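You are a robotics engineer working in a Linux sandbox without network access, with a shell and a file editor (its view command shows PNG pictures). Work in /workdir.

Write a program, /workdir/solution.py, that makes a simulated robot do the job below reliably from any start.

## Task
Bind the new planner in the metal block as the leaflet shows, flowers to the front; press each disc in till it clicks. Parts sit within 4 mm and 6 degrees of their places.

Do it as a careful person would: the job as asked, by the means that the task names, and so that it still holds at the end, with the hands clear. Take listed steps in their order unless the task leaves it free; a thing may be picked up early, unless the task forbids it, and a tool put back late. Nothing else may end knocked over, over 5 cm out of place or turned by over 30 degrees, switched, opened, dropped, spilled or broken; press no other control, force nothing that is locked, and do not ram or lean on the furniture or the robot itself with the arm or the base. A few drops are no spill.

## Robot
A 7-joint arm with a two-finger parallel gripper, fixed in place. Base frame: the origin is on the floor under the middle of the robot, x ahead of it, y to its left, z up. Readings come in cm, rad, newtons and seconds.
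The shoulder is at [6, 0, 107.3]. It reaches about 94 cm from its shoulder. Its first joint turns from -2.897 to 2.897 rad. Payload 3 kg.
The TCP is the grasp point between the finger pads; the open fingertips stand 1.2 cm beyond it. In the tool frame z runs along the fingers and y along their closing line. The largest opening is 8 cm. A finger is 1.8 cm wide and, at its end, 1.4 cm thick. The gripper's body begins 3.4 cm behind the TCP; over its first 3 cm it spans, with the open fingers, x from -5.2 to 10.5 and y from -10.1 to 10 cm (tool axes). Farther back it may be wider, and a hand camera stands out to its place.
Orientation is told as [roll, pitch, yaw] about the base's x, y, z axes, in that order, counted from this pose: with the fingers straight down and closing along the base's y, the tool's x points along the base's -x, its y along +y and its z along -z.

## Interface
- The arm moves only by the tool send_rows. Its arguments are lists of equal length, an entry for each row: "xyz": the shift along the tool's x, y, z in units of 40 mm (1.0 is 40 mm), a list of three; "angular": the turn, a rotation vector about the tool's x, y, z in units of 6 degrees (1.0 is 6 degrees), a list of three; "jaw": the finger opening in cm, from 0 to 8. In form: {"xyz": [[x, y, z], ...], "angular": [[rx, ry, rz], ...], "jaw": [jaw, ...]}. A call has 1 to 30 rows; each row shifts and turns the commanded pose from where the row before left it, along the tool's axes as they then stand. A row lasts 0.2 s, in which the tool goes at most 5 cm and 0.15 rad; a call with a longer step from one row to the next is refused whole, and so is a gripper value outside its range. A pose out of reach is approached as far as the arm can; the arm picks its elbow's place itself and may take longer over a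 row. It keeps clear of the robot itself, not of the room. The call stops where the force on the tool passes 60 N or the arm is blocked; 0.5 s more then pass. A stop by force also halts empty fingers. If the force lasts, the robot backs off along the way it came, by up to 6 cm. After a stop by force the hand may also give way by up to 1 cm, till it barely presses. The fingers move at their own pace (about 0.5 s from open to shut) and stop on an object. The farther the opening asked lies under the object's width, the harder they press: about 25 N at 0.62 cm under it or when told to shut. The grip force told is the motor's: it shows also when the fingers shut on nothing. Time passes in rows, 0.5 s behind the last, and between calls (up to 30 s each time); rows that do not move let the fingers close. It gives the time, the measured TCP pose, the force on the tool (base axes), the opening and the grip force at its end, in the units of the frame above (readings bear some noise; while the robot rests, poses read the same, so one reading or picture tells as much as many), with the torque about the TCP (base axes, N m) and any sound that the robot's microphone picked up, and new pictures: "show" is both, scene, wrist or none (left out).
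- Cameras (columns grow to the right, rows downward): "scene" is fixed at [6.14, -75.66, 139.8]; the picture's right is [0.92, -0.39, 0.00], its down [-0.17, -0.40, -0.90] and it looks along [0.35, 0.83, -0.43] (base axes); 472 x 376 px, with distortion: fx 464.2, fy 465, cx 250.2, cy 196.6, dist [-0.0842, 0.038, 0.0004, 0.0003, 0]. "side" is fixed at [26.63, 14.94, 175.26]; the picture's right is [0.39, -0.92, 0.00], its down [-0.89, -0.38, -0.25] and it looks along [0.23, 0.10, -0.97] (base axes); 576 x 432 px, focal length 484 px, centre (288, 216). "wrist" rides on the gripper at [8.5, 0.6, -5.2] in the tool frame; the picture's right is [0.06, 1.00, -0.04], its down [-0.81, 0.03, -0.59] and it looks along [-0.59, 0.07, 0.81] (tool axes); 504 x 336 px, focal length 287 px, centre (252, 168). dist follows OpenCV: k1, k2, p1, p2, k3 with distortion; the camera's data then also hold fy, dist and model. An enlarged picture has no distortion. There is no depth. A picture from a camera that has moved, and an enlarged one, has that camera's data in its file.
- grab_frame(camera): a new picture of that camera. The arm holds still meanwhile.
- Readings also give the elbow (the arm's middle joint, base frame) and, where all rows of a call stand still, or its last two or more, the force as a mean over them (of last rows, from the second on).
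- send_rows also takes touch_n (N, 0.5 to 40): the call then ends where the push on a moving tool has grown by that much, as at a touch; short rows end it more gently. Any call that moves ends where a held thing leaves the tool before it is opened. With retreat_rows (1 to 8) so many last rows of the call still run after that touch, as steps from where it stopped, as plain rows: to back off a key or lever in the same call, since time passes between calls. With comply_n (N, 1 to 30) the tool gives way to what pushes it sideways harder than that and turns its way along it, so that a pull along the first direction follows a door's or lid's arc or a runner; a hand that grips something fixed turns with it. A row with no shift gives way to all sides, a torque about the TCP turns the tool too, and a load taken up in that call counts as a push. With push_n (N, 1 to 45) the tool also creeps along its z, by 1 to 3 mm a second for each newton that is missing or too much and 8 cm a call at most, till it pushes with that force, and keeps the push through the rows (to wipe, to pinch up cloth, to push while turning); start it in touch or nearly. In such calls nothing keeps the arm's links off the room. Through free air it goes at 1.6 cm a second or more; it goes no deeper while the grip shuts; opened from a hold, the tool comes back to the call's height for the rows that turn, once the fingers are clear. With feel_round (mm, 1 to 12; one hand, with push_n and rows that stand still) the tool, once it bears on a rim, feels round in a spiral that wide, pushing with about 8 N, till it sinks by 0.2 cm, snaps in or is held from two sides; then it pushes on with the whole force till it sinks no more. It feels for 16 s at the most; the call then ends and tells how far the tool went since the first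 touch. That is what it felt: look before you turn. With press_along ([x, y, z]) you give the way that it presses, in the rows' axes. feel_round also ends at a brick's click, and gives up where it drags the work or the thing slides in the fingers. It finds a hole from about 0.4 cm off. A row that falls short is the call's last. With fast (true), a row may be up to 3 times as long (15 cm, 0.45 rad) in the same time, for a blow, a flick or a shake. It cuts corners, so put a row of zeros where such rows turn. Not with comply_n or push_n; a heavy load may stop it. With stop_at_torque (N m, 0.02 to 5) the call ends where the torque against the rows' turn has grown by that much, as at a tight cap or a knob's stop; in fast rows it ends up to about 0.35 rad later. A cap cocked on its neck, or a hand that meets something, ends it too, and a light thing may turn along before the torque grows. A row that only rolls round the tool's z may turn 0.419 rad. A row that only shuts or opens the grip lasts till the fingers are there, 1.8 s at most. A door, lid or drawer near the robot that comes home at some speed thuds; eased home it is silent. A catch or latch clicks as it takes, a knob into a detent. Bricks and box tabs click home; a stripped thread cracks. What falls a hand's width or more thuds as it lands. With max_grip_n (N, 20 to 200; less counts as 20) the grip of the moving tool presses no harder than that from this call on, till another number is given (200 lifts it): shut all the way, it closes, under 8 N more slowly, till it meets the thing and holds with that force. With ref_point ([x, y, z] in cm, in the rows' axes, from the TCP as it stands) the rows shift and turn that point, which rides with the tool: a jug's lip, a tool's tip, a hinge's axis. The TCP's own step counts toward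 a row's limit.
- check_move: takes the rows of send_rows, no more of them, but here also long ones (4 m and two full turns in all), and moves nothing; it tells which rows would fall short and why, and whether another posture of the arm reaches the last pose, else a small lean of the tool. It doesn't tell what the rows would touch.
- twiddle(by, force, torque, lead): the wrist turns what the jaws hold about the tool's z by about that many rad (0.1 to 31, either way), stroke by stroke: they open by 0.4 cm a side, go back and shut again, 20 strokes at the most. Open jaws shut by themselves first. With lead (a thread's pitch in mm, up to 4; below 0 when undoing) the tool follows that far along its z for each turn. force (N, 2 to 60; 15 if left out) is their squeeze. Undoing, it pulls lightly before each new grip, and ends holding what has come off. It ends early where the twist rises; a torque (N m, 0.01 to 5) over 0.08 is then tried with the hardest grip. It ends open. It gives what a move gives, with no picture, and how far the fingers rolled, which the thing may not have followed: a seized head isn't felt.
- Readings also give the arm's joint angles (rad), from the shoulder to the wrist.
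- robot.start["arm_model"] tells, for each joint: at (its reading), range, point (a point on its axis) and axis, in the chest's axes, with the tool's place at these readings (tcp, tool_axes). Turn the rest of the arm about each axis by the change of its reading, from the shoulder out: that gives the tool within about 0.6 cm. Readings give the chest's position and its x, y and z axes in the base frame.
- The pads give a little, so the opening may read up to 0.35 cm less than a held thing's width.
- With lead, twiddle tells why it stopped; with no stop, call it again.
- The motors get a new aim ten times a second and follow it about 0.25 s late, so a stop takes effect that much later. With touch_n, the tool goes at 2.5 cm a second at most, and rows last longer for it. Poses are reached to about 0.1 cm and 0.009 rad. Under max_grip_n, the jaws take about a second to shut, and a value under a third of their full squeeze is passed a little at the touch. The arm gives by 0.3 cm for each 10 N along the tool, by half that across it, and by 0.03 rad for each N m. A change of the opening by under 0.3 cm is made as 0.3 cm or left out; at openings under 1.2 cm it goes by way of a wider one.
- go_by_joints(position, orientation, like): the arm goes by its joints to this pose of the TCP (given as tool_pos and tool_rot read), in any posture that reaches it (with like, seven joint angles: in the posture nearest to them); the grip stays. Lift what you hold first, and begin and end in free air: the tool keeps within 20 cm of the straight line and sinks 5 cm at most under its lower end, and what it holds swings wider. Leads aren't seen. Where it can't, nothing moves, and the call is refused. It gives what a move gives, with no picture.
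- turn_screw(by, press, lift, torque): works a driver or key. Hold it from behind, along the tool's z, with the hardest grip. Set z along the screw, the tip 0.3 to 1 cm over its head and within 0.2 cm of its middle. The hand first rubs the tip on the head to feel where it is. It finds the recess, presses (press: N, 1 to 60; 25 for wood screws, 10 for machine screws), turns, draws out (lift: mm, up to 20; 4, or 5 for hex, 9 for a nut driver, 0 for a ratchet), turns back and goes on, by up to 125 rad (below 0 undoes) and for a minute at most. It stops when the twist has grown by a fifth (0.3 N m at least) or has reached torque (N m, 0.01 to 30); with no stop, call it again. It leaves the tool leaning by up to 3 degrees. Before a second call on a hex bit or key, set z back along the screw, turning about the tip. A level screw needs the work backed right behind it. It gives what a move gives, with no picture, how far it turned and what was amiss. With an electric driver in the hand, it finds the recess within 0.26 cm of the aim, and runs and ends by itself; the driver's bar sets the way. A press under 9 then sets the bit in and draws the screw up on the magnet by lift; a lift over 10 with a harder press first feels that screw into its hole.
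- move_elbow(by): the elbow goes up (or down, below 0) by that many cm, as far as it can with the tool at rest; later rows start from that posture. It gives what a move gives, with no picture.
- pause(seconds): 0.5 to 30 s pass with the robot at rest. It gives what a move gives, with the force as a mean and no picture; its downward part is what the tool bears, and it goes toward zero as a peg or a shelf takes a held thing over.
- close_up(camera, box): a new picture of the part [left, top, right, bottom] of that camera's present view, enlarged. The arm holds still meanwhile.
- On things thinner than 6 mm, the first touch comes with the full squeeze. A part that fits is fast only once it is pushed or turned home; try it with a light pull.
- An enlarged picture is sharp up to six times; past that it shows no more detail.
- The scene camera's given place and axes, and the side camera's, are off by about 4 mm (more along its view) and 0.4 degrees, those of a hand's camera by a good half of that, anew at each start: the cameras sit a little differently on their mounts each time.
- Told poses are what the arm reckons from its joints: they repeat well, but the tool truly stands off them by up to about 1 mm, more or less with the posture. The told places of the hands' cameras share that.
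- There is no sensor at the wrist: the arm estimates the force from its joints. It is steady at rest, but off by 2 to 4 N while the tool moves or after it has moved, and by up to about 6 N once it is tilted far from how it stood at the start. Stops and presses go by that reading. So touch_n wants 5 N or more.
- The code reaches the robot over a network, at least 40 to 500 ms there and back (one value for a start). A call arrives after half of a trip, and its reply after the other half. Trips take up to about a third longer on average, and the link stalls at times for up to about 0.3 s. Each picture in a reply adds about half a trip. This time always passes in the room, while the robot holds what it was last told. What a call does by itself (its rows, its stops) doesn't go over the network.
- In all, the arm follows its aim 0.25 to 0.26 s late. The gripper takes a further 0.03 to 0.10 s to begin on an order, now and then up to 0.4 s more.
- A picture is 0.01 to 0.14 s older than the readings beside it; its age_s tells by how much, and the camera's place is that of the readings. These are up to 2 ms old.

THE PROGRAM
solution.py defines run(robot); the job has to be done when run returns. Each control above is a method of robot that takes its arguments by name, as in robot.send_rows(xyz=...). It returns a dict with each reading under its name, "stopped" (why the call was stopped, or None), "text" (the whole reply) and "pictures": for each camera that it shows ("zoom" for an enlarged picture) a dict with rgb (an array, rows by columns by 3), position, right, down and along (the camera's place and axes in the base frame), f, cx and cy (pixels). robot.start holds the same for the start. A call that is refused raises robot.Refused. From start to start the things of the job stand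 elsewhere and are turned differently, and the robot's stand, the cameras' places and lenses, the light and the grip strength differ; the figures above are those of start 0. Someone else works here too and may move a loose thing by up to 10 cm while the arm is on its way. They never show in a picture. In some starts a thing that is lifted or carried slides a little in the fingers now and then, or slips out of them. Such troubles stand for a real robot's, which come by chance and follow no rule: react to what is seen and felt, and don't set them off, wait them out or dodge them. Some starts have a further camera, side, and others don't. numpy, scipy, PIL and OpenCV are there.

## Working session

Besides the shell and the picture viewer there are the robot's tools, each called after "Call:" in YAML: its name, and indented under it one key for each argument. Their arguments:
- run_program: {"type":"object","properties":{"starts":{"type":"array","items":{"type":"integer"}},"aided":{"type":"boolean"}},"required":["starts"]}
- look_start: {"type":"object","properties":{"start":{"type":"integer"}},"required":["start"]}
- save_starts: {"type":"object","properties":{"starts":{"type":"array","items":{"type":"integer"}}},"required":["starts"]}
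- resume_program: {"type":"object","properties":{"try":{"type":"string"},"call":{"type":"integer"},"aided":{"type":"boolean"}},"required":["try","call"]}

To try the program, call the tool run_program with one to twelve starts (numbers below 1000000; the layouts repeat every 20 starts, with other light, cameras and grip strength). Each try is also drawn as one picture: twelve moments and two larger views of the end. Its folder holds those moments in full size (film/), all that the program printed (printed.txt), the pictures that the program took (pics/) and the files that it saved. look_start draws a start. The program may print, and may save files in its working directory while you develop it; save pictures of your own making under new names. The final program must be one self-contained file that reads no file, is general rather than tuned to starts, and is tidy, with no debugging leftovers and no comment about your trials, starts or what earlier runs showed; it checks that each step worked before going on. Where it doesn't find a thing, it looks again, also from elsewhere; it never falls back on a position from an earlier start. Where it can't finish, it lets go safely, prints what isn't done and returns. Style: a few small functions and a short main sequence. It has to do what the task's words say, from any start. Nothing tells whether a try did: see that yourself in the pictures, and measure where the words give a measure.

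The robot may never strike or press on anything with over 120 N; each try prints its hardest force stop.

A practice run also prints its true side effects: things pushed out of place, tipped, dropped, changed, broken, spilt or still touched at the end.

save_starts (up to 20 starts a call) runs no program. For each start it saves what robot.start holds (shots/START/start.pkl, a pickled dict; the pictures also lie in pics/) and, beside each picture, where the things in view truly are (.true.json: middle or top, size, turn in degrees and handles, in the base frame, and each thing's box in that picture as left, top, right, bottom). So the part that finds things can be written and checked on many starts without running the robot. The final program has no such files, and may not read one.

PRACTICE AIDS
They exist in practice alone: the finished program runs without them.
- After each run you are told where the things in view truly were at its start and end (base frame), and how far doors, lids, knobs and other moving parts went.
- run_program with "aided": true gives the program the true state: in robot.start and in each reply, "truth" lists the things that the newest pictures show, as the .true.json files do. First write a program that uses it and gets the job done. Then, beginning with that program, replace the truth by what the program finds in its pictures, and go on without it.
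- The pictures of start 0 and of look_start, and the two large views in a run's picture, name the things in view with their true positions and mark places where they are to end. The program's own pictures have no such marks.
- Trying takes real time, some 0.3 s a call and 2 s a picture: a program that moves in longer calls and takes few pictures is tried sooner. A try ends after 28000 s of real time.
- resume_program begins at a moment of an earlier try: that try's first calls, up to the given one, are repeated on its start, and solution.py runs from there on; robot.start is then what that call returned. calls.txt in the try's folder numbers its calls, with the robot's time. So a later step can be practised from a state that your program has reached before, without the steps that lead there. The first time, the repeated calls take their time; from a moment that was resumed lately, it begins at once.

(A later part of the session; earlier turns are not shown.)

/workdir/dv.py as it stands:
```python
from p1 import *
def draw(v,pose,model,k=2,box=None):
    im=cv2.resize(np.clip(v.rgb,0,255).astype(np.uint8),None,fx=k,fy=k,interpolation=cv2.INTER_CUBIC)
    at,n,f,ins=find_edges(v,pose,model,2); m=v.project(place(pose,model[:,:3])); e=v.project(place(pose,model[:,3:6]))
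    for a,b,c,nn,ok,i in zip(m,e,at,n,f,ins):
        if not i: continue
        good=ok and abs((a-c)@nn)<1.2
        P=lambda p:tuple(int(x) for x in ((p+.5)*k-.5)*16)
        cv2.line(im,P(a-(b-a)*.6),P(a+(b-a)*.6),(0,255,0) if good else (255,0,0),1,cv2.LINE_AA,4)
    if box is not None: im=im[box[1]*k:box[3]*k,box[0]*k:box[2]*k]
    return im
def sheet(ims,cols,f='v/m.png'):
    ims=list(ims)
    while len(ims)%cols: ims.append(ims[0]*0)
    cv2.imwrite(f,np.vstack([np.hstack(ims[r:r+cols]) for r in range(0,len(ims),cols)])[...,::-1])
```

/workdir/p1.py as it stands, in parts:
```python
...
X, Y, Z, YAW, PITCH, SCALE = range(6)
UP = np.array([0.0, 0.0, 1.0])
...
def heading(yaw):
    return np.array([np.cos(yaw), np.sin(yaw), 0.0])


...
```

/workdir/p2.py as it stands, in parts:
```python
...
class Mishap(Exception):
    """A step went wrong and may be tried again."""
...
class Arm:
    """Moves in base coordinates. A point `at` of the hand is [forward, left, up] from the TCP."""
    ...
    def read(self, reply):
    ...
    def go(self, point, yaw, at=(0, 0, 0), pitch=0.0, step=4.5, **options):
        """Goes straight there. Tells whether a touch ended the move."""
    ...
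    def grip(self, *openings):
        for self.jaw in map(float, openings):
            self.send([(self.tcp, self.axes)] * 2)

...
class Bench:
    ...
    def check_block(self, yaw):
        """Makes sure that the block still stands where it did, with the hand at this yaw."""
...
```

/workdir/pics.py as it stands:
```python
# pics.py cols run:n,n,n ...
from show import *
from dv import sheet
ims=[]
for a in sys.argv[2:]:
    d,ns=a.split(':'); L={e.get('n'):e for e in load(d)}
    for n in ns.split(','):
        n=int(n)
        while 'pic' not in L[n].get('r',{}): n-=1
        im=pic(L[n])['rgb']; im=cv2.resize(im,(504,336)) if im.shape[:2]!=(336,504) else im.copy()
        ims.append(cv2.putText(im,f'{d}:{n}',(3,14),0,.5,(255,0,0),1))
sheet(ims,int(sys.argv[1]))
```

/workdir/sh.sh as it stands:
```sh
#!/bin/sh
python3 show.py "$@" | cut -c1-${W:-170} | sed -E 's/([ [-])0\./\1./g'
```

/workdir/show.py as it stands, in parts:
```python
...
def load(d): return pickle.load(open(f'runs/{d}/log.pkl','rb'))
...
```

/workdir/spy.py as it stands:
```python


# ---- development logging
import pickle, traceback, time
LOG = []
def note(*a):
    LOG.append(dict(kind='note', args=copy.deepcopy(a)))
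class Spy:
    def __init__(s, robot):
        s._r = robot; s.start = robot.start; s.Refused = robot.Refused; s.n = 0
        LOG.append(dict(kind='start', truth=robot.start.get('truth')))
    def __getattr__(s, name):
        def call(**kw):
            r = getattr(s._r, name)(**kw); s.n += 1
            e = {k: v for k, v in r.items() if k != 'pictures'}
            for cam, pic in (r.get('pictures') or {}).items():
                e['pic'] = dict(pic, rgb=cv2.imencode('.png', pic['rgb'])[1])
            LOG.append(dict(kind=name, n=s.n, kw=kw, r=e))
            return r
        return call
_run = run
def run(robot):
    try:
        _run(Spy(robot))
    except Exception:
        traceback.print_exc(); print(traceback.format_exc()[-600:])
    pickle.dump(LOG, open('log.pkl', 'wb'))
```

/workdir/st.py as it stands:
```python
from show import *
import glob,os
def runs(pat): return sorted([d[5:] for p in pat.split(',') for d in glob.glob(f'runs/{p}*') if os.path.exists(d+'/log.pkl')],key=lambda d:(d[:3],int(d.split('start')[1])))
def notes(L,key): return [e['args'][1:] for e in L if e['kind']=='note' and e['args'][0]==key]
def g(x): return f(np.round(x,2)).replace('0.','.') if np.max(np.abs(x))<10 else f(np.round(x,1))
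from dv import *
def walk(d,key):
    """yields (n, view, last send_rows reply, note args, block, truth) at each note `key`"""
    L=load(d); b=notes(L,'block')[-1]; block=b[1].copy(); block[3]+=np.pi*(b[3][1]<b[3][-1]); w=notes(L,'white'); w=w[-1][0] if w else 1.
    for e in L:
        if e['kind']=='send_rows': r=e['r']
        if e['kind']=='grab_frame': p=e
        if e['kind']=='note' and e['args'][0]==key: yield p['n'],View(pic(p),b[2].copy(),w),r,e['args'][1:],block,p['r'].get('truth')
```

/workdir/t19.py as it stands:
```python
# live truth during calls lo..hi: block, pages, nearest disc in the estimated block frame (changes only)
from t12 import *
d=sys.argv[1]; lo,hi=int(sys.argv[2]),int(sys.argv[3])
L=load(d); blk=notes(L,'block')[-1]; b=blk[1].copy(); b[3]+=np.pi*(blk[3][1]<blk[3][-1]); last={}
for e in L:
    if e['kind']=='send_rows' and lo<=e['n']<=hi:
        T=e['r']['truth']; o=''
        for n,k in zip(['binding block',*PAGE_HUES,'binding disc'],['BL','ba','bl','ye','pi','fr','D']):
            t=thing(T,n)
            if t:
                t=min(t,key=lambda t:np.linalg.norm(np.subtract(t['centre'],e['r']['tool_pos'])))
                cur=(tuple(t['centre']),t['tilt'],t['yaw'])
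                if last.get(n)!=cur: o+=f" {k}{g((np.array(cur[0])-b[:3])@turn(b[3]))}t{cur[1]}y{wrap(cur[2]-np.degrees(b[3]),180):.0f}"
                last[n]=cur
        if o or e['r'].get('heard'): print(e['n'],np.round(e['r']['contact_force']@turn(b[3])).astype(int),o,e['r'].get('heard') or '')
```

Call:
resume_program:
  try: "028_start157"
  call: 471
  aided: true

```text
start 157: the program ran to its end; ended at 846 s after 96 calls; force stops 0; side effects: bind disc5 on the floor; picture: runs/030_start157/film.png
truly, at the start (base frame, cm): binding block middle [17.8, 56.1, 77.3], turned 38.0 degrees; front cover middle [2.2, 69.1, 81.7], turned -18.0 degrees; pink section middle [1.0, 65.3, 81.3], turned 162.0 degrees; yellow section middle [4.7, 76.9, 81.3], turned -18.0 degrees; blue section middle [5.9, 80.8, 81.3], turned -18.0 degrees; back cover middle [3.4, 72.9, 81.7], turned -18.0 degrees; binding disc middle [31.3, 47.1, 77.5], turned -34.0 degrees; binding disc middle [39.2, 41.8, 77.5], turned -34.0 degrees; binding disc middle [33.9, 45.3, 77.5], turned -34.0 degrees; binding disc middle [44.4, 38.3, 77.5], turned -34.0 degrees; binding disc middle [36.5, 43.6, 77.5], turned -35.0 degrees; binding disc middle [47.0, 36.6, 77.5], turned -34.0 degrees; binding disc middle [41.8, 40.1, 77.5], turned -34.0 degrees; disc rack middle [39.2, 42.0, 75.7], turned -34.0 degrees
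truly, at the end (base frame, cm): binding block middle [17.8, 56.1, 77.3], turned 38.0 degrees; front cover middle [18.8, 54.8, 81.7], turned 38.0 degrees; pink section middle [18.3, 55.5, 82.0], turned 38.0 degrees; yellow section middle [17.8, 56.1, 82.0], turned -142.0 degrees; blue section middle [17.3, 56.7, 82.0], turned -142.0 degrees; back cover middle [16.8, 57.4, 81.7], turned -142.0 degrees; binding disc middle [19.8, 57.8, 88.9], turned 38.0 degrees; binding disc middle [13.7, 53.0, 88.9], turned 38.0 degrees; binding disc middle [23.8, 61.0, 88.9], turned 38.0 degrees; binding disc middle [17.8, 56.2, 88.9], turned 38.0 degrees; binding disc middle [11.7, 51.4, 88.9], turned 39.0 degrees; binding disc middle [15.7, 54.6, 88.9], turned 38.0 degrees
40 [0.18 0.06 5.99] 39.4 tips 1.5 [0.22, -0.19, -0.08] [ 0.2  0.6  0.   2.4  0.  -0.6 -3.2]
50 [1.52 0.2  4.83] 39.7 tips 1.46 [0.17, 0.04, 0.0] [ 0.2  0.7  0.   2.4 -0.  -0.6 -3.1]
60 [1.89 0.32 5.06] 40.2 tips 1.38 [0.16, -0.09, -0.12] [ 0.2  0.7  0.   2.3  0.  -0.6 -3.2]
70 [2.22 0.39 5.19] 40.2 tips 1.26 [0.21, -0.16, -0.12] [ 0.1  0.7  0.1  2.3  0.1 -0.6 -3.2]
-20 [0.04 0.01 1.48] 19.9 tips 1.44 [0.31, -0.2, -0.01] [ 0.2  0.6  0.   2.3  0.3 -0.1 -0.2]
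-30 [0.05 0.01 1.5 ] 29.9 tips 1.49 [0.32, 0.12, -0.03] [ 0.1  0.7  0.2  2.3  0.2 -0.4 -0.3]
-40 [0.1  0.01 7.07] 40.0 tips 1.5 [0.06, 0.0, 0.03] [ 0.2  0.6  0.1  2.4  0.1 -0.6 -0.1]
-50 [1.52 0.45 4.32] 39.8 tips 1.46 [0.23, -0.15, -0.1] [ 0.2  0.7  0.   2.3  0.  -0.6 -0. ]
```

View /workdir/runs/030_start157/film.png

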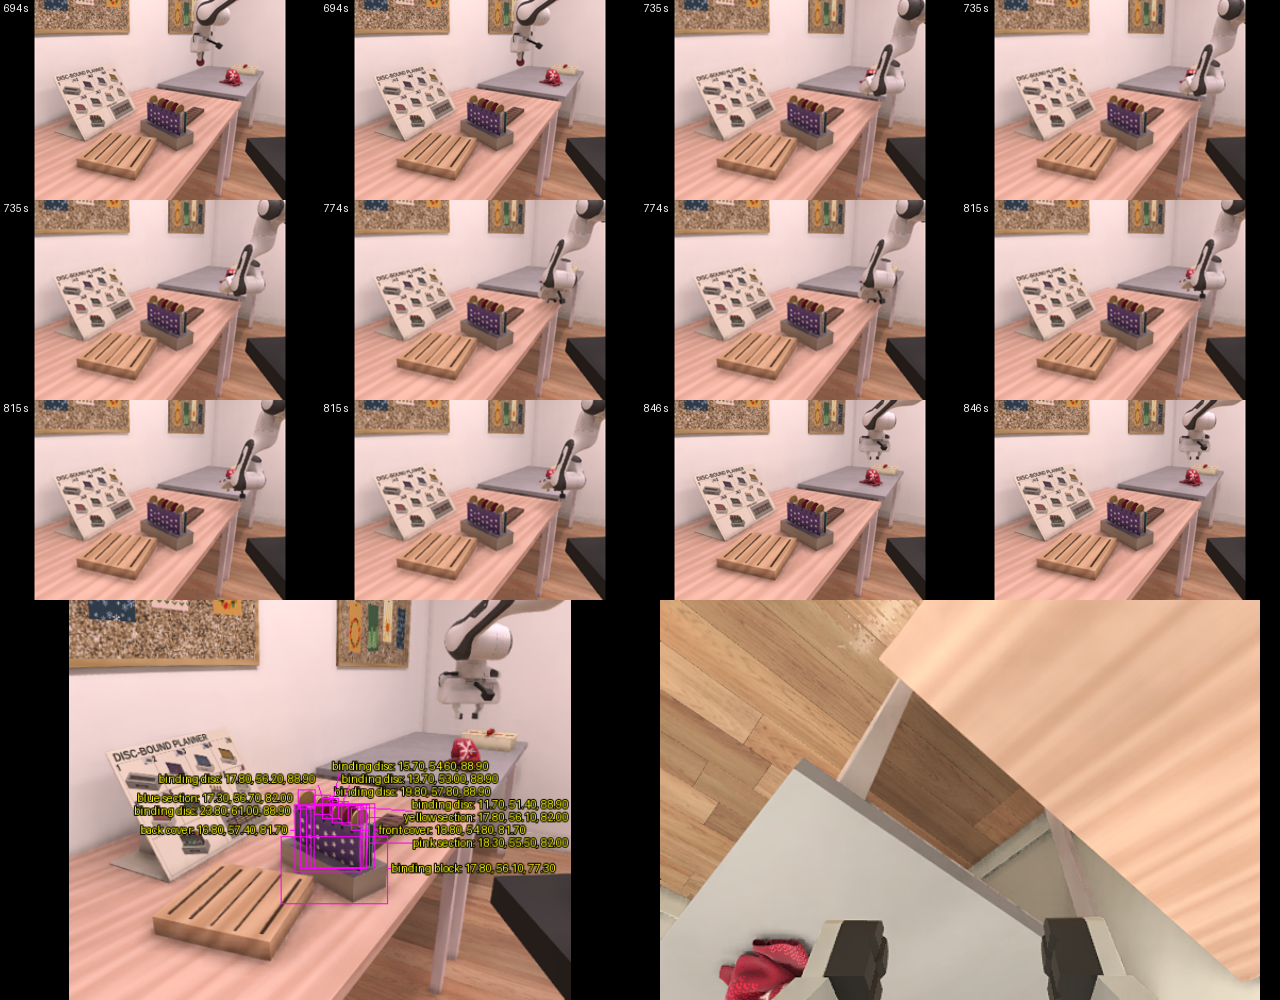

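```bash
cd /workdir && cat > h1.py <<'E'

import random
_rng=np.random.default_rng(5)
def _kick(pose,d=None):
    a=_rng.uniform(0,7); d=_rng.uniform(3,10) if d is None else d
    q=pose.copy(); q[:3]+=d*heading(a); q[YAW]+=_rng.uniform(-.2,.2); note('KICK',q-pose); return q
_ip,_id,_tp,_td=insert_page,insert_disc,take_page,take_disc
_c=dict(ip=0,id=0,tp=0,td=0)
def insert_page(arm,bench,*a):
    global _rng
    _c['ip']+=1
    if _c['ip']==1: _rng=np.random.default_rng(int(bench.block[0]*1000)%9999)
    if _c['ip'] in(1,5): bench.block=_kick(bench.block)
    if _c['ip']==2: bench.check_block(bench.block[YAW]+a[2]); raise Mishap('fake')
    return _ip(arm,bench,*a)
def insert_disc(arm,bench,*a):
    _c['id']+=1
    if _c['id']==4: bench.block=_kick(bench.block)
    if _c['id']==2: bench.check_block(bench.block[YAW]+np.pi/2); raise Mishap('fake')
    return _id(arm,bench,*a)
def take_page(arm,bench,*a):
    _c['tp']+=1
    if _c['tp']==4: bench.rack=_kick(bench.rack)
    return _tp(arm,bench,*a)
def take_disc(arm,bench,*a):
    _c['td']+=1
    if _c['td']==5: bench.holder=_kick(bench.holder)
    return _td(arm,bench,*a)
E
cat p1.py p2.py spy.py h1.py > solution.py; python3 -c "import solution"
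```

```text
(no output)
```

Call:
run_program:
  starts: [228,229,231,232,233,234]
  aided: true

```text
start 228: the program ran to its end; ended at 911 s after 524 calls; force stops 0; side effects: none; picture: runs/031_start228/film.png
truly, at the start (base frame, cm): binding block middle [39.4, 57.1, 77.4], turned -134.0 degrees; front cover middle [20.3, 75.8, 81.6], turned -41.0 degrees; pink section middle [15.2, 70.0, 81.3], turned 139.0 degrees; yellow section middle [22.9, 78.8, 81.3], turned -41.0 degrees; blue section middle [25.5, 81.8, 81.3], turned -41.0 degrees; back cover middle [17.7, 72.8, 81.6], turned -41.0 degrees; binding disc middle [57.8, 36.4, 77.6], turned 1.0 degrees; binding disc middle [60.9, 36.4, 77.6], turned 1.0 degrees; binding disc middle [73.0, 36.6, 77.6], turned 1.0 degrees; binding disc middle [70.0, 36.5, 77.6], turned -179.0 degrees; binding disc middle [66.9, 36.5, 77.6], turned 1.0 degrees; binding disc middle [54.8, 36.3, 77.6], turned -179.0 degrees; binding disc middle [63.9, 36.4, 77.6], turned -179.0 degrees; disc rack middle [63.9, 36.4, 75.9], turned 1.0 degrees; page rack middle [20.3, 75.9, 76.6], turned -41.0 degrees
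truly, at the end (base frame, cm): binding block middle [39.4, 57.1, 77.4], turned -134.0 degrees; front cover middle [38.3, 58.2, 81.6], turned -134.0 degrees; pink section middle [38.9, 57.6, 82.0], turned 46.0 degrees; yellow section middle [39.4, 57.1, 82.0], turned -134.0 degrees; blue section middle [40.0, 56.5, 82.0], turned -134.0 degrees; back cover middle [40.5, 56.0, 81.6], turned -134.0 degrees; binding disc middle [41.1, 58.8, 88.6], turned 46.0 degrees; binding disc middle [42.9, 60.6, 88.6], turned 46.0 degrees; binding disc middle [34.2, 51.7, 88.6], turned 46.0 degrees; binding disc middle [39.4, 57.1, 88.6], turned -134.0 degrees; binding disc middle [37.7, 55.3, 88.6], turned 46.0 degrees; binding disc middle [35.9, 53.5, 88.6], turned -134.0 degrees; binding disc middle [44.6, 62.4, 88.6], turned -134.0 degrees; page rack middle [20.3, 75.6, 76.6], turned -42.0 degrees
The blue section: fake.
A gold disc: fake.

start 229: the program ran to its end; ended at 923 s after 583 calls; force stops 1, the hardest at 127 N; side effects: none; picture: runs/031_start229/film.png
truly, at the start (base frame, cm): binding block middle [70.9, 35.0, 75.6], turned -127.0 degrees; front cover middle [52.0, 65.0, 79.9], turned -78.0 degrees; pink section middle [60.0, 66.7, 79.5], turned 102.0 degrees; yellow section middle [56.1, 65.8, 79.5], turned 102.0 degrees; blue section middle [44.2, 63.3, 79.5], turned 102.0 degrees; back cover middle [48.0, 64.1, 79.9], turned -78.0 degrees; binding disc middle [74.9, 14.3, 75.8], turned -81.0 degrees; binding disc middle [76.9, 1.9, 75.8], turned -81.0 degrees; binding disc middle [75.4, 11.2, 75.8], turned -81.0 degrees; binding disc middle [77.9, -4.3, 75.8], turned -81.0 degrees; binding disc middle [77.4, -1.2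, 75.8], turned -82.0 degrees; binding disc middle [75.9, 8.1, 75.8], turned -79.0 degrees; binding disc middle [76.4, 5.0, 75.8], turned -81.0 degrees; disc rack middle [76.5, 5.0, 73.9], turned -81.0 degrees
truly, at the end (base frame, cm): binding block middle [70.9, 35.0, 75.6], turned -127.0 degrees; front cover middle [69.7, 36.0, 79.9], turned -127.0 degrees; pink section middle [70.2, 35.6, 80.3], turned 53.0 degrees; yellow section middle [70.8, 35.1, 80.3], turned 53.0 degrees; blue section middle [71.6, 34.5, 80.3], turned 53.0 degrees; back cover middle [72.3, 34.0, 79.9], turned -127.0 degrees; binding disc middle [72.2, 37.3, 87.1], turned 53.0 degrees; binding disc middle [70.6, 35.3, 87.1], turned 53.0 degrees; binding disc middle [69.1, 33.2, 87.1], turned 53.0 degrees; binding disc middle [67.5, 31.2, 87.1], turned 53.0 degrees; binding disc middle [66.0, 29.1, 87.1], turned 53.0 degrees; binding disc middle [73.8, 39.3, 87.1], turned 53.0 degrees; binding disc middle [75.3, 41.4, 87.1], turned 53.0 degrees; leaflet middle [92.3, 47.1, 86.7], turned -83.0 degrees; page rack middle [51.3, 64.8, 74.7], turned -79.0 degrees
The blue section: fake.
A gold disc: fake.

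start 231: the program ran to its end; ended at 892 s after 489 calls; force stops 0; side effects: none; picture: runs/031_start231/film.png
truly, at the start (base frame, cm): binding block middle [51.2, 44.7, 76.9], turned -42.0 degrees; front cover middle [25.6, 60.4, 81.2], turned -63.0 degrees; pink section middle [33.0, 64.2, 80.9], turned 117.0 degrees; yellow section middle [18.5, 56.8, 80.9], turned 117.0 degrees; blue section middle [29.4, 62.4, 80.9], turned 117.0 degrees; back cover middle [22.0, 58.6, 81.2], turned -63.0 degrees; binding disc middle [46.5, 23.3, 77.1], turned -44.0 degrees; binding disc middle [55.6, 14.5, 77.1], turned -44.0 degrees; binding disc middle [48.8, 21.1, 77.1], turned -44.0 degrees; binding disc middle [53.3, 16.7, 77.1], turned -44.0 degrees; binding disc middle [51.1, 18.9, 77.1], turned -44.0 degrees; binding disc middle [60.1, 10.1, 77.1], turned -44.0 degrees; binding disc middle [57.9, 12.3, 77.1], turned -45.0 degrees; page rack middle [25.7, 60.5, 76.0], turned -63.0 degrees
truly, at the end (base frame, cm): binding block middle [53.1, 46.8, 76.9], turned -42.0 degrees; front cover middle [25.7, 60.5, 81.2], turned -62.0 degrees; pink section middle [32.9, 64.3, 80.9], turned 118.0 degrees; yellow section middle [18.5, 56.7, 80.9], turned 118.0 degrees; blue section middle [60.5, 45.8, 85.4], turned 140.0 degrees; back cover middle [52.1, 45.8, 81.2], turned -42.0 degrees; binding disc middle [46.5, 23.3, 77.1], turned -44.0 degrees; binding disc middle [55.6, 14.5, 77.1], turned -44.0 degrees; binding disc middle [48.8, 21.1, 77.1], turned -44.0 degrees; binding disc middle [53.3, 16.7, 77.1], turned -44.0 degrees; binding disc middle [51.1, 18.9, 77.1], turned -44.0 degrees; binding disc middle [60.1, 10.1, 77.1],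 turned -44.0 degrees; binding disc middle [57.9, 12.3, 77.1], turned -45.0 degrees; leaflet middle [77.6, 56.2, 87.4], turned -37.0 degrees; page rack middle [25.7, 60.5, 76.0], turned -62.0 degrees
The back cover: it did not enter its slot.
The back cover: fake.
The blue section: it did not enter its slot.
The blue section: it did not enter its slot.
Not finished: the blue section was not found

start 232: the program ran to its end; ended at 183 s after 95 calls; force stops 0; side effects: none; picture: runs/031_start232/film.png
truly, at the start (base frame, cm): binding block middle [38.3, 55.2, 77.0], turned 53.0 degrees; front cover middle [16.4, 72.4, 81.1], turned -50.0 degrees; pink section middle [19.4, 74.9, 80.8], turned -50.0 degrees; yellow section middle [10.6, 67.5, 80.8], turned 130.0 degrees; blue section middle [22.3, 77.4, 80.8], turned -50.0 degrees; back cover middle [13.4, 69.9, 81.1], turned -50.0 degrees; binding disc middle [57.0, 46.0, 77.2], turned 114.0 degrees; binding disc middle [60.5, 37.8, 77.2], turned 111.0 degrees; binding disc middle [58.1, 43.3, 77.2], turned 114.0 degrees; binding disc middle [61.7, 35.1, 77.2], turned -66.0 degrees; binding disc middle [64.1, 29.6, 77.2], turned -66.0 degrees; binding disc middle [59.3, 40.5, 77.2], turned -66.0 degrees; binding disc middle [62.9, 32.4, 77.2], turned -66.0 degrees; disc rack middle [60.5, 37.8, 75.4], turned -66.0 degrees
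truly, at the end (base frame, cm): binding block middle [38.3, 55.2, 77.0], turned 53.0 degrees; front cover middle [16.4, 72.4, 81.1], turned -50.0 degrees; pink section middle [19.3, 74.8, 80.8], turned -50.0 degrees; yellow section middle [10.5, 67.5, 80.8], turned 130.0 degrees; blue section middle [22.3, 77.3, 80.8], turned -50.0 degrees; back cover middle [13.5, 70.1, 81.1], turned -50.0 degrees; binding disc middle [57.0, 46.0, 77.2], turned 114.0 degrees; binding disc middle [60.5, 37.8, 77.2], turned 111.0 degrees; binding disc middle [58.1, 43.3, 77.2], turned 114.0 degrees; binding disc middle [61.7, 35.1, 77.2], turned -66.0 degrees; binding disc middle [64.1, 29.6, 77.2], turned -66.0 degrees; binding disc middle [59.3, 40.5, 77.2], turned -66.0 degrees; binding disc middle [62.9, 32.4, 77.2], turned -66.0 degrees; page rack middle [16.4, 72.4, 76.2], turned -50.0 degrees
Not finished: the block was not found

start 233: the program ran to its end; ended at 833 s after 522 calls; force stops 0; side effects: none; picture: runs/031_start233/film.png
truly, at the start (base frame, cm): binding block middle [73.4, 21.4, 76.6], turned 105.0 degrees; front cover middle [66.2, 48.3, 80.6], turned -85.0 degrees; pink section middle [69.9, 48.7, 80.3], turned -85.0 degrees; yellow section middle [58.8, 47.7, 80.3], turned 95.0 degrees; blue section middle [73.6, 49.0, 80.3], turned -85.0 degrees; back cover middle [62.4, 48.0, 80.6], turned -85.0 degrees; binding disc middle [72.7, -5.5, 76.8], turned 134.0 degrees; binding disc middle [68.7, -1.4, 76.8], turned 134.0 degrees; binding disc middle [64.7, 2.7, 76.8], turned 134.0 degrees; binding disc middle [62.7, 4.8, 76.8], turned 134.0 degrees; binding disc middle [66.7, 0.6, 76.8], turned 134.0 degrees; binding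 disc middle [74.7, -7.6, 76.8], turned 134.0 degrees; binding disc middle [70.7, -3.5, 76.8], turned -47.0 degrees
truly, at the end (base frame, cm): binding block middle [73.4, 21.4, 76.6], turned 105.0 degrees; front cover middle [74.9, 21.8, 80.6], turned 105.0 degrees; pink section middle [74.2, 21.6, 81.0], turned -75.0 degrees; yellow section middle [73.4, 21.3, 81.0], turned 105.0 degrees; blue section middle [72.7, 21.2, 81.0], turned -75.0 degrees; back cover middle [72.0, 21.0, 80.6], turned -75.0 degrees; binding disc middle [72.8, 23.6, 87.2], turned 106.0 degrees; binding disc middle [74.6, 16.8, 87.2], turned 105.0 degrees; binding disc middle [71.5, 28.1, 87.2], turned 106.0 degrees; binding disc middle [72.1, 25.9, 87.2], turned 106.0 degrees; binding disc middle [74.0, 19.1, 87.2], turned 106.0 degrees; binding disc middle [73.4, 21.3, 87.2], turned 106.0 degrees; binding disc middle [75.3, 14.5, 87.2], turned -74.0 degrees; leaflet middle [94.3, 34.5, 86.6], turned -72.0 degrees; disc rack middle [68.7, -1.3, 75.2], turned -46.0 degrees; page rack middle [66.7, 48.3, 75.9], turned -84.0 degrees
The blue section: fake.
A gold disc: fake.

start 234: the program ran to its end; ended at 796 s after 519 calls; force stops 0; side effects: none; picture: runs/031_start234/film.png
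truly, at the start (base frame, cm): binding block middle [32.3, 48.6, 76.2], turned -137.0 degrees; front cover middle [16.7, 69.1, 80.5], turned -62.0 degrees; pink section middle [23.8, 72.8, 80.1], turned 118.0 degrees; yellow section middle [9.8, 65.5, 80.1], turned 118.0 degrees; blue section middle [20.3, 71.0, 80.1], turned 118.0 degrees; back cover middle [13.2, 67.2, 80.5], turned -62.0 degrees; binding disc middle [44.5, 42.3, 76.4], turned 158.0 degrees; binding disc middle [55.8, 37.9, 76.4], turned -19.0 degrees; binding disc middle [47.3, 41.2, 76.4], turned 158.0 degrees; binding disc middle [58.7, 36.7, 76.4], turned 158.0 degrees; binding disc middle [50.2, 40.1, 76.4], turned 158.0 degrees; binding disc middle [61.5, 35.6, 76.4], turned 158.0 degrees; binding disc middle [53.0, 39.0, 76.4], turned 158.0 degrees; page rack middle [16.8, 69.1, 75.4], turned -62.0 degrees
truly, at the end (base frame, cm): binding block middle [32.3, 48.6, 76.2], turned -137.0 degrees; front cover middle [31.2, 49.7, 80.5], turned -137.0 degrees; pink section middle [31.7, 49.2, 80.8], turned 43.0 degrees; yellow section middle [32.2, 48.6, 80.8], turned 43.0 degrees; blue section middle [32.8, 48.0, 80.8], turned 43.0 degrees; back cover middle [33.3, 47.4, 80.5], turned -137.0 degrees; binding disc middle [26.7, 43.5, 87.5], turned -137.0 degrees; binding disc middle [35.9, 52.0, 87.5], turned 43.0 degrees; binding disc middle [30.4, 46.9, 87.5], turned -137.0 degrees; binding disc middle [32.2, 48.6, 87.5], turned -137.0 degrees; binding disc middle [34.1, 50.3, 87.5], turned -137.0 degrees; binding disc middle [28.6, 45.2, 87.5], turned -137.0 degrees; binding disc middle [37.8, 53.7, 87.5], turned -137.0 degrees; page rack middle [16.8, 69.1, 75.4], turned -62.0 degrees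; leaflet middle [57.0, 74.7, 87.9], turned -44.0 degrees; disc rack middle [53.0, 39.0, 74.7], turned -22.0 degrees
The blue section: fake.
A gold disc: fake.
```

```bash
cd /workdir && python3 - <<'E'
from st import *
L=load('031_start229')
for e in L:
    if 'r' in e and e['r'].get('stopped') and 'as much as was asked' not in e['r']['stopped']: print(e['n'],e['kw'].get('jaw',[0])[-1],e['r']['stopped'][:200])
E
for s in 228 229 231 232 233 234; do echo $s; ./sh.sh 031_start$s 0 600 | grep -A7 KICK | grep 'KICK\|check block\|guess' | cut -c1-100; done
```

```text
531 0.33 stopped in row 2: the force on the tool passed its limit at 127 N (the readings are from after the stop); the commanded pose is now the measured one
228
48 KICK [6.058 -4.351 . -.026 . .]
51 check block .067 [-.093 . .] .004
55 check block .045 [-.363 .26 .] -.03
55 guess block 0 1. [39.475 56.778 79.872 3.939 . .98]
59 check block .95 [1.127 -7.362 .] .027
142 KICK [-2.563 9.23 . -.189 . .]
145 guess yellow section 0 .931 [20.475 74.725 74.974 2.409 . .98]
163 check block 1. [.087 -.024 .] -.001
196 KICK [-4.921 -.751 . .079 . .]
199 check block .565 [.858 .278 .] -.038
203 check block .25 [.053 .179 .] -.031
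203 guess block 0 1. [39.475 56.778 79.872 3.939 . .98]
207 check block .857 [-3.983 2.989 .] -.079
383 KICK [-.238 -7.821 . -.13 . .]
386 check block .45 [-.8 -.435 .] .006
390 check block .19 [-.058 .227 .] .063
390 guess block 0 1. [39.474 56.778 79.872 3.939 . .98]
394 check block 1. [-5.773 -5.293 .] .131
402 KICK [.274 3.696 . -.103 . .]
229
48 KICK [7.304 -2.872 . .189 . .]
51 check block .225 [-.225 -.114 .] .005
55 check block .238 [-.037 -.008 .] .03
55 guess block 0 1. [70.738 35.074 78.04 4.061 . 1.01]
59 check block .95 [2.142 -7.567 .] -.189
133 KICK [4.225 4.513 . -.092 . .]
199 KICK [3.395 8.33 . -.189 . .]
202 check block .35 [.051 .359 .] -.031
206 check block .333 [-.367 .386 .] .004
206 guess block 0 1. [70.625 34.873 78.04 4.063 . 1.01]
210 check block .905 [8.688 2.352 .] .189
392 KICK [.547 8.794 . -.163 . .]
395 check block .5 [.325 -.229 .] .019
399 check block .19 [-.073 -.215 .] .013
399 guess block 0 1. [70.626 34.873 78.04 4.064 . 1.01]
403 check block 1. [7.312 4.91 .] .164
411 KICK [-3.446 3.66 . -.153 . .]
231
48 KICK [-1.771 -2.597 . -.111 . .]
51 check block .35 [-.44 -.234 .] .019
55 check block .619 [-.558 .03 .] .07
196 KICK [-3.346 -8.717 . -.099 . .]
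307 KICK [4.931 .69 . -.015 . .]
310 check block .6 [-.065 -.132 .] .018
232
48 KICK [-7.07 -4.27 . .06 . .]
51 check block .455 [-.172 -.54 .] -.059
55 check block .2 [-.276 .238 .] .065
55 guess block 0 1. [43.229 53.494 79.358 .93 . .961]
59 check block .318 [9.371 -8.703 .] -.059
67 guess block 52 1. [43.109 53.513 79.358 .929 . .961]
71 check block .2 [8.93 -7.942 .] -.06
81 guess block 58 1. [35.28 57.04 79.358 .924 . .961]
233
48 KICK [-4.182 -.008 . -.199 . .]
51 check block .31 [-.186 .236 .] -.035
55 check block .476 [-.383 -.436 .] -.046
55 guess block 0 1. [73.148 21.317 78.971 1.841 . .928]
59 check block .952 [-1.13 -4.019 .] .197
151 KICK [-2.212 -2.306 . -.105 . .]
199 KICK [-.84 3.006 . .127 . .]
202 check block .667 [.237 -.379 .] -.044
206 check block .3 [.178 -.222 .] .037
206 guess block 0 .958 [73.118 21.41 78.971 1.841 . .928]
210 check block .85 [-3.118 -.016 .] -.126
375 KICK [-9.112 -.846 . .009 . .]
378 check block .381 [-.534 .026 .] .
382 check block .318 [-.352 .124 .] -.005
382 guess block 0 .979 [73.142 21.33 78.971 1.841 . .928]
386 check block .8 [-1.621 -9.012 .] -.009
396 KICK [2.963 4.845 . .088 . .]
234
48 KICK [-4.53 -2.741 . -.154 . .]
51 check block .225 [-.151 .357 .] .052
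55 check block .15 [-.326 .119 .] .031
55 guess block 0 1. [32.227 48.294 78.751 3.888 . .988]
59 check block .952 [-5.181 1.041 .] .153
138 KICK [1.418 -7.548 . .103 . .]
196 KICK [-.191 3.377 . .164 . .]
199 check block .425 [-.252 .263 .] -.022
203 check block .286 [-.619 .117 .] .005
203 guess block 0 1. [32.275 48.339 78.751 3.889 . .988]
207 check block .9 [2.18 2.602 .] -.163
376 KICK [-6.737 5.013 . .093 . .]
379 check block .476 [.017 .233 .] -.033
383 check block .25 [-.21 .05 .] -.044
383 guess block 0 1. [32.227 48.294 78.751 3.889 . .988]
387 check block 1. [-1.491 8.215 .] -.093
395 KICK [7.227 -1.422 . .143 . .]
```

```bash
cd /workdir && W=230 ./sh.sh 031_start229 522 536 full; python3 t19.py 031_start229 526 536 | cut -c1-30,170-260 | head -1;  python3 t19.py 031_start229 526 536 | tail -n +2 | cut -c1-150; python3 - <<'E'
from st import *
L=load('031_start229')
for e in L:
    if e.get('n') in (530,531): print(e['kw']); print(e['r']['text'])
E
```

```text
522   > 825.5 [78.54, -8.12, 89.62] [.003, .002, 1.724] F [.8, .6, .2] w 8.01 []
523    grab_frame
523 rolled .929 -.109 [77.851 -3.908 75.686 4.869 . 1.01]
524   > 826.8 [78.53, -8.18, 102.09] [-.002, -.002, 1.726] F [-.8, .9, -1.0] w 1.7 []
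525   > 829.9 [78.0, -4.18, 101.96] [.002, .0, .15] F [-.7, .6, -.8] w 1.7 []
526   > 831.5 [77.85, -4.13, 83.92] [.002, .0, .154] F [-.9, 1.3, .2] w 1.7 []
527    grab_frame
527 pre disc 1.
528   > 832.4 [77.88, -4.28, 79.87] [.0, -.002, .162] F [-.4, .5, -.3] w 1.7 []
529   > 834.0 [77.89, -4.13, 77.33] [.002, .0, .154] F [-.6, .2, -.1] w 1.7 []
529 settled [-.005 -.042 .129] .002
530   > 835.2 [77.9, -4.13, 77.31] [.002, .0, .154] F [-.7, .2, -.2] w .59 []
531   > 836.2 [77.97, -4.19, 77.36] [.002, .002, .154] F [-.4, 1.2, -.1] w .44 ['stops so far: 1, the hardest at 127 N', 'stopped in row 2: the force on the tool passed its limit at 127 N (the readings are from after the sto
532   > 837.3 [77.98, -4.19, 77.35] [.002, .002, .154] F [.1, 1.1, .6] w .44 ['stops so far: 1, the hardest at 127 N']
533   > 838.7 [77.94, -4.13, 80.35] [.002, .002, .154] F [-.2, 1.0, -.8] w .44 ['stops so far: 1, the hardest at 127 N']
534   > 840.3 [77.84, -4.06, 101.98] [.002, -.002, .154] F [-1.3, .7, -.7] w .44 ['stops so far: 1, the hardest at 127 N']
535   > 844.5 [73.91, 31.0, 101.89] [-.002, .009, 2.489] F [.3, .2, .2] w .44 ['stops so far: 1, the hardest at 127 N']
536    grab_frame
536 check block 1. [-.036 -.008 .] -.002
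526 [ 0 -2  0]  BL[. .13 -2.44
531 [-1 -1  0]  D[26.8 29.6 -1.7]t16y46 
533 [-1 -1 -1]  D[26.9 29.6 1.3]t16y46 
534 [ 0 -1 -1]  D[26.8 29.4 22.9]t17y46 
535 [0 0 0]  D[1.4 4.9 22.8]t16y0 
{'xyz': [[0.0, 0.0, 0.0], [0.0, 0.0, 0.0]], 'angular': [[0.0, 0.0, 0.0], [0.0, 0.0, 0.0]], 'jaw': [0.7, 0.7]}
t: 835.2
tool_pos: [77.9, -4.13, 77.31]
tool_rot: [0.002, 0.0, 0.154]
contact_force: [-0.7, 0.2, -0.2]
mean force: [-0.7, 0.18, -0.18]
moment: [-0.1, 0.14, -0.01]
width: 0.59
grasp_force: 0.1
joint angles: [0.08, 0.946, -0.175, 1.421, 0.201, 0.794, -0.318]
elbow: [36.38, 0.99, 119.2]
joints allow a turn about the tool's z of: [2.618, -3.84]
chest position: [-0.01, -0.02, 107.29]
chest axes: [[1.0, 0.0, 0.0], [0.0, 1.0, 0.0], [0.0, 0.0, 1.0]]
{'xyz': [[0.0, 0.0, 0.0], [0.0, 0.0, 0.0]], 'angular': [[0.0, 0.0, 0.0], [0.0, 0.0, 0.0]], 'jaw': [0.33, 0.33]}
t: 836.2
tool_pos: [77.97, -4.19, 77.36]
tool_rot: [0.002, 0.002, 0.154]
contact_force: [-0.4, 1.2, -0.1]
mean force: [-4.13, 0.09, 10.81]
moment: [-0.07, 0.1, 0.06]
width: 0.44
grasp_force: 3.2
joint angles: [0.079, 0.946, -0.175, 1.417, 0.201, 0.798, -0.318]
elbow: [36.38, 0.99, 119.2]
joints allow a turn about the tool's z of: [2.618, -3.84]
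chest position: [-0.01, -0.02, 107.29]
chest axes: [[1.0, 0.0, 0.0], [0.0, 1.0, 0.0], [0.0, 0.0, 1.0]]
stops so far: 1, the hardest at 127 N
stopped in row 2: the force on the tool passed its limit at 127 N (the readings are from after the stop); the commanded pose is now the measured one
```

```bash
cd /workdir; cat > t20.py <<'E'
from st import *
from scipy.spatial.transform import Rotation as Rot
R=[]
for d in runs(sys.argv[1]):
    L=load(d); prev=None; cur=None
    for e in L:
        if e['kind']=='note' and e['args'][0] in('PAGE','DISC'): cur=e['args'][0]
        if e['kind']=='note' and e['args'][0]=='settled': miss=e['args'][1]
        if e['kind']=='send_rows':
            r=e['r']; j=e['kw']['jaw'][-1]
            if prev and j<pj and j<.8 and not np.any(e['kw']['xyz']) and 'mean force' in r:
                dev=np.subtract(r['mean force'],r['contact_force'])@Rot.from_euler('xyz',r['tool_rot']).as_matrix()
                D=[t for t in prev.get('truth',[]) if t['name']=='binding disc']
                t=min(D,key=lambda t:np.linalg.norm(np.subtract(t['centre'],r['tool_pos']))) if D else None
                rel=np.subtract(t['centre'],prev['tool_pos'])@Rot.from_euler('xyz',r['tool_rot']).as_matrix()+[0,0,t['size'][1]/2] if t else np.zeros(3)
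                R.append((d,e['n'],cur,pj,j,dev,rel,prev['width'],r['width'],r['grasp_force'],(r['stopped'] or '')[18:70]))
            prev=r; pj=j
import collections
print(collections.Counter((r[2],r[3],r[4]) for r in R))
for r in sorted(R,key=lambda r:-np.linalg.norm(r[5]))[:int(sys.argv[2])]: print(*r[:5],g(r[5]),g(r[6]),*r[7:])
for r in R:
    if 'limit' in r[-1]: print('LIMIT',*r[:5],g(r[5]),g(r[6]),*r[7:])
E
python3 t20.py 009,01,024,025,028,031 22
```

```text
Counter({('PAGE', 2.4, 0.7): 474, ('DISC', 1.7, 0.7): 444, ('DISC', 0.7, 0.33): 379, ('DISC', 0.33, 0.0): 379, ('PAGE', 0.7, 0.33): 318, ('PAGE', 0.33, 0.0): 318, ('PAGE', 0.7, 0.0): 81, ('DISC', 0.7, 0.0): 65, ('DISC', 1.7, 0.0): 56, ('PAGE', 2.4, 0.0): 50, ('DISC', 1.0, 0.0): 11, ('PAGE', 1.8, 0.0): 10, ('PAGE', 0.8, 0.0): 8, ('DISC', 0.8, 0.0): 8})
031_start229 531 DISC 0.7 0.33 [-3.9 -0.5 10.9] [-.02 -.17 .69] 0.59 0.44 3.2 the force on the tool passed its limit at 127 N (the
010_start9 312 DISC 1.7 0.0 [-1.27 1.01 5.56] [-.25 -.06 .65] 1.76 0.51 0.0 the force on the tool passed its limit at 88 N (the 
012_start16 420 DISC 0.7 0.0 [-.77 -.86 3.52] [.24 -.03 .72] 0.62 0.42 4.1 the force on the tool passed its limit at 60 N (the 
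024_start208 166 PAGE 0.7 0.33 [-.3 3.29 -.48] [-51.9 -7.3 -6.3] 0.62 0.49 41.1 
025_start207 83 PAGE 0.7 0.33 [1.79 .2 -2.21] [-51. -12.2 -6.1] 0.72 0.48 22.0 
024_start4 136 PAGE 0.7 0.33 [.86 .1 -2.18] [-31.2 -35.2 -6.8] 0.61 0.5 35.7 
025_start209 376 DISC 0.7 0.33 [1.7 -.04 -1.17] [-.22 -.1 .45] 0.59 0.35 46.1 
025_start218 119 PAGE 0.7 0.33 [-.34 .87 -1.83] [-53.4 -2.8 -7.1] 0.77 0.51 20.0 
024_start4 102 PAGE 0.7 0.33 [.13 -1.98 -.39] [-31.5 -19. -6.2] 0.65 0.5 21.8 
024_start157 156 PAGE 0.7 0.33 [-.08 1.91 .6] [-34.4 6. -6.8] 0.65 0.48 52.0 
028_start222 151 PAGE 0.7 0.33 [.67 1.5 -.78] [-44.7 11.3 -6.9] 0.69 0.53 20.8 
024_start211 81 PAGE 0.7 0.33 [.33 -.7 -1.62] [-42.6 2.5 -6.7] 0.75 0.5 24.9 
017_start133 48 PAGE 0.33 0.0 [.27 .87 -1.54] [-43. 3.5 -7.1] 0.33 0.27 36.9 
025_start209 84 PAGE 0.7 0.33 [-1.69 .55 .05] [-54.4 -19.5 -7.] 0.66 0.51 18.5 
025_start216 114 PAGE 0.33 0.0 [.48 -.55 -1.56] [-43.7 -11.2 -6.3] 0.48 0.48 56.3 
024_start4 79 PAGE 0.7 0.33 [1.24 -.61 -.9] [-31.4 -19.4 -6.5] 0.61 0.5 36.2 
017_start157 219 PAGE 0.7 0.33 [.64 1.17 .95] [-34.5 11.7 -7.6] 0.69 0.42 0.0 
017_start133 126 PAGE 0.7 0.33 [-1.25 .95 .15] [-42.9 -5.3 -6.] 0.69 0.45 18.5 
024_start215 154 PAGE 0.7 0.33 [-.89 -1.25 .35] [-45.6 8.4 -6.6] 0.65 0.5 17.3 
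015_start119 48 PAGE 0.7 0.0 [-1.09 .41 -1.05] [-39.9 -20.4 -7.4] 0.6 0.3 15.8 
025_start219 111 PAGE 0.33 0.0 [.83 -.35 -1.25] [-39.8 -24. -6.6] 0.49 0.49 62.8 
025_start206 120 PAGE 0.7 0.33 [-.07 1.45 .52] [-51.8 -16.1 -6.9] 0.63 0.48 20.8 
LIMIT 010_start9 312 DISC 1.7 0.0 [-1.27 1.01 5.56] [-.25 -.06 .65] 1.76 0.51 0.0 the force on the tool passed its limit at 88 N (the 
LIMIT 012_start16 420 DISC 0.7 0.0 [-.77 -.86 3.52] [.24 -.03 .72] 0.62 0.42 4.1 the force on the tool passed its limit at 60 N (the 
LIMIT 031_start229 531 DISC 0.7 0.33 [-3.9 -0.5 10.9] [-.02 -.17 .69] 0.59 0.44 3.2 the force on the tool passed its limit at 127 N (the
```

```bash
cd /workdir && cat >> t20.py <<'E'
D=[r for r in R if r[2]=='DISC' and r[3] in(.7,1.7,.8) and r[4]<.5 and np.abs(r[6]).max()<2]
for lo in np.arange(0,1.2,.05):
    s=[r for r in D if lo<=r[6][2]<lo+.05]
    if s: print(g(lo),len(s),g(np.sort([np.linalg.norm(r[5]) for r in s])[::-1][:5]))
print('lateral',np.percentile([r[6][1] for r in D],[1,10,50,90,99]),'along',np.percentile([r[6][0] for r in D],[1,10,50,90,99]))
E
python3 t20.py 009,01,024,025,028,031 0 | tail -n +5; python3 pics.py 2 031_start229:527,536
```

```text
.15 3 [.12 .1 .02]
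.2 9 [.39 .3 .14 .14 .1]
.25 17 [.24 .18 .16 .1 .09]
.3 30 [.3 .27 .26 .24 .23]
.35 62 [.69 .47 .46 .32 .27]
.4 77 [2.06 .54 .48 .4 .39]
.45 81 [1.41 1.33 .54 .29 .28]
.5 87 [.4 .28 .28 .27 .25]
.55 60 [1.35 .55 .42 .41 .41]
.6 45 [5.79 1.43 1.2 1.04 .99]
.65 29 [11.6 1.2 1. 1. 0.8]
.7 6 [3.7 .47 .29 .17 .09]
.75 1 [.24]
lateral [-0.151 -0.074  0.     0.087  0.203] along [-0.252 -0.159 -0.015  0.138  0.236]
```

View /workdir/v/m.png

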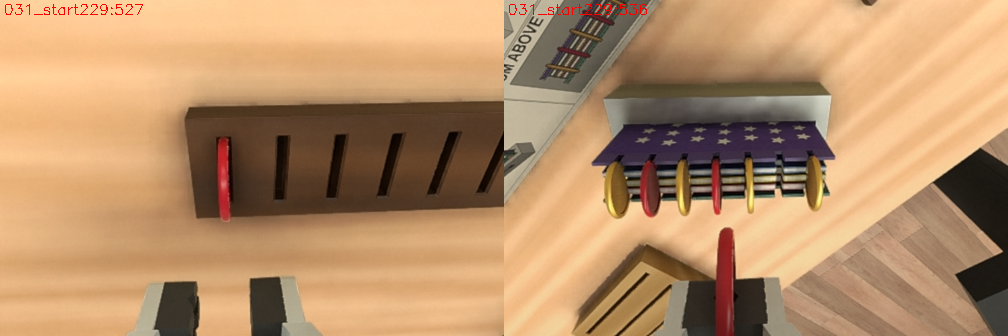

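```bash
cd /workdir; cat > e12.py <<'E'

def note(*a): pass
def run(robot):
    arm=Arm.__new__(Arm); arm.robot=robot; arm.jaw=1.7; arm.taken_at=None; arm.snaps=arm.pops=0; arm.read(robot.start); arm.safe_height=103
    robot.grab_frame(camera='wrist'); arm.grip(1.7); yaw=arm.attitude[Z]; rng=np.random.default_rng(0); R=[]
    def top():
        t=min([t for t in arm.reply['truth'] if t['name']=='binding disc'],key=lambda t:np.linalg.norm(np.subtract(t['centre'],arm.tcp)))
        return np.array(t['centre'])+t['size'][1]/2*UP
    for k in range(260):
        at=np.r_[rng.uniform(-.25,.25),rng.uniform(-.2,.2),rng.uniform(-.25,.42)]
        arm.go(top(),yaw,at,step=.5); rel=(top()-arm.tcp)@arm.axes
        arm.grip(.7); dev=0
        for j in (.33,0):
            arm.grip(j); dev=max(dev,np.linalg.norm(np.subtract(arm.reply['mean force'],arm.reply['contact_force'])))
            if 'limit' in (arm.reply['stopped'] or ''): print('LIMIT',rel,arm.reply['stopped'][:80]); dev=99
        R.append((rel[2],dev,arm.reply['width'],arm.reply['grasp_force'])); arm.grip(1.7)
        if dev>50: break
    R=np.array(R)
    for lo in np.arange(-.4,.7,.1):
        s=R[(R[:,0]>=lo)&(R[:,0]<lo+.1)]
        if len(s): print(round(lo,1),len(s),np.round(np.sort(s[:,1])[::-1][:4],1),'w',s[:,2].min(),s[:,2].max(),'f',s[:,3].min())
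E
cat p1.py p2.py e12.py > solution.py; ./sh.sh 025_start219 220 260 | grep -A2 'pre disc' | head -3
```

```text
252 pre disc 1.
254 settled [-.027 -.02 .017] -.003
```

Call:
resume_program:
  try: "031_start229"
  call: 528
  aided: true

```text
start 229: the program ran to its end; ended at 2287 s after 1302 calls; force stops 0; side effects: the hand isn't clear of bind disc3; picture: runs/032_start229/film.png
truly, at the start (base frame, cm): binding block middle [70.9, 35.0, 75.6], turned -127.0 degrees; front cover middle [52.0, 65.0, 79.9], turned -78.0 degrees; pink section middle [60.0, 66.7, 79.5], turned 102.0 degrees; yellow section middle [56.1, 65.8, 79.5], turned 102.0 degrees; blue section middle [44.2, 63.3, 79.5], turned 102.0 degrees; back cover middle [48.0, 64.1, 79.9], turned -78.0 degrees; binding disc middle [74.9, 14.3, 75.8], turned -81.0 degrees; binding disc middle [76.9, 1.9, 75.8], turned -81.0 degrees; binding disc middle [75.4, 11.2, 75.8], turned -81.0 degrees; binding disc middle [77.9, -4.3, 75.8], turned -81.0 degrees; binding disc middle [77.4, -1.2, 75.8], turned -82.0 degrees; binding disc middle [75.9, 8.1, 75.8], turned -79.0 degrees; binding disc middle [76.4, 5.0, 75.8], turned -81.0 degrees; disc rack middle [76.5, 5.0, 73.9], turned -81.0 degrees
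truly, at the end (base frame, cm): binding block middle [70.9, 35.0, 75.6], turned -127.0 degrees; front cover middle [69.6, 36.0, 79.9], turned -127.0 degrees; pink section middle [70.3, 35.5, 80.3], turned 53.0 degrees; yellow section middle [70.9, 35.0, 80.3], turned 53.0 degrees; blue section middle [71.6, 34.5, 80.3], turned 53.0 degrees; back cover middle [72.2, 34.0, 79.9], turned -127.0 degrees; binding disc middle [72.5, 37.0, 87.1], turned 53.0 degrees; binding disc middle [70.9, 35.0, 87.1], turned 53.0 degrees; binding disc middle [69.4, 32.9, 87.1], turned 53.0 degrees; binding disc middle [80.6, -19.0, 75.8], turned -81.0 degrees; binding disc middle [66.3, 28.8, 87.1], turned 53.0 degrees; binding disc middle [74.0, 39.1, 87.1], turned 53.0 degrees; binding disc middle [75.6, 41.1, 87.1], turned 53.0 degrees; disc rack middle [79.0, -9.8, 73.9], turned -81.0 degrees
-0.4 1 [0.1] w 0.32 0.32 f 64.9
-0.3 20 [0.3 0.2 0.2 0.2] w 0.32 0.32 f 64.1
-0.2 34 [0.6 0.5 0.4 0.2] w 0.32 0.32 f 64.2
-0.1 40 [1.7 0.8 0.2 0.2] w 0.32 0.32 f 64.2
-0.0 42 [1.6 0.8 0.4 0.2] w 0.32 0.32 f 64.4
0.1 36 [1.3 0.5 0.4 0.3] w 0.32 0.36 f 64.2
0.2 46 [0.7 0.4 0.3 0.3] w 0.32 0.36 f 64.4
0.3 29 [0.3 0.2 0.2 0.2] w 0.34 0.36 f 64.4
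0.4 12 [0.2 0.2 0.1 0.1] w 0.34 0.36 f 64.5
```

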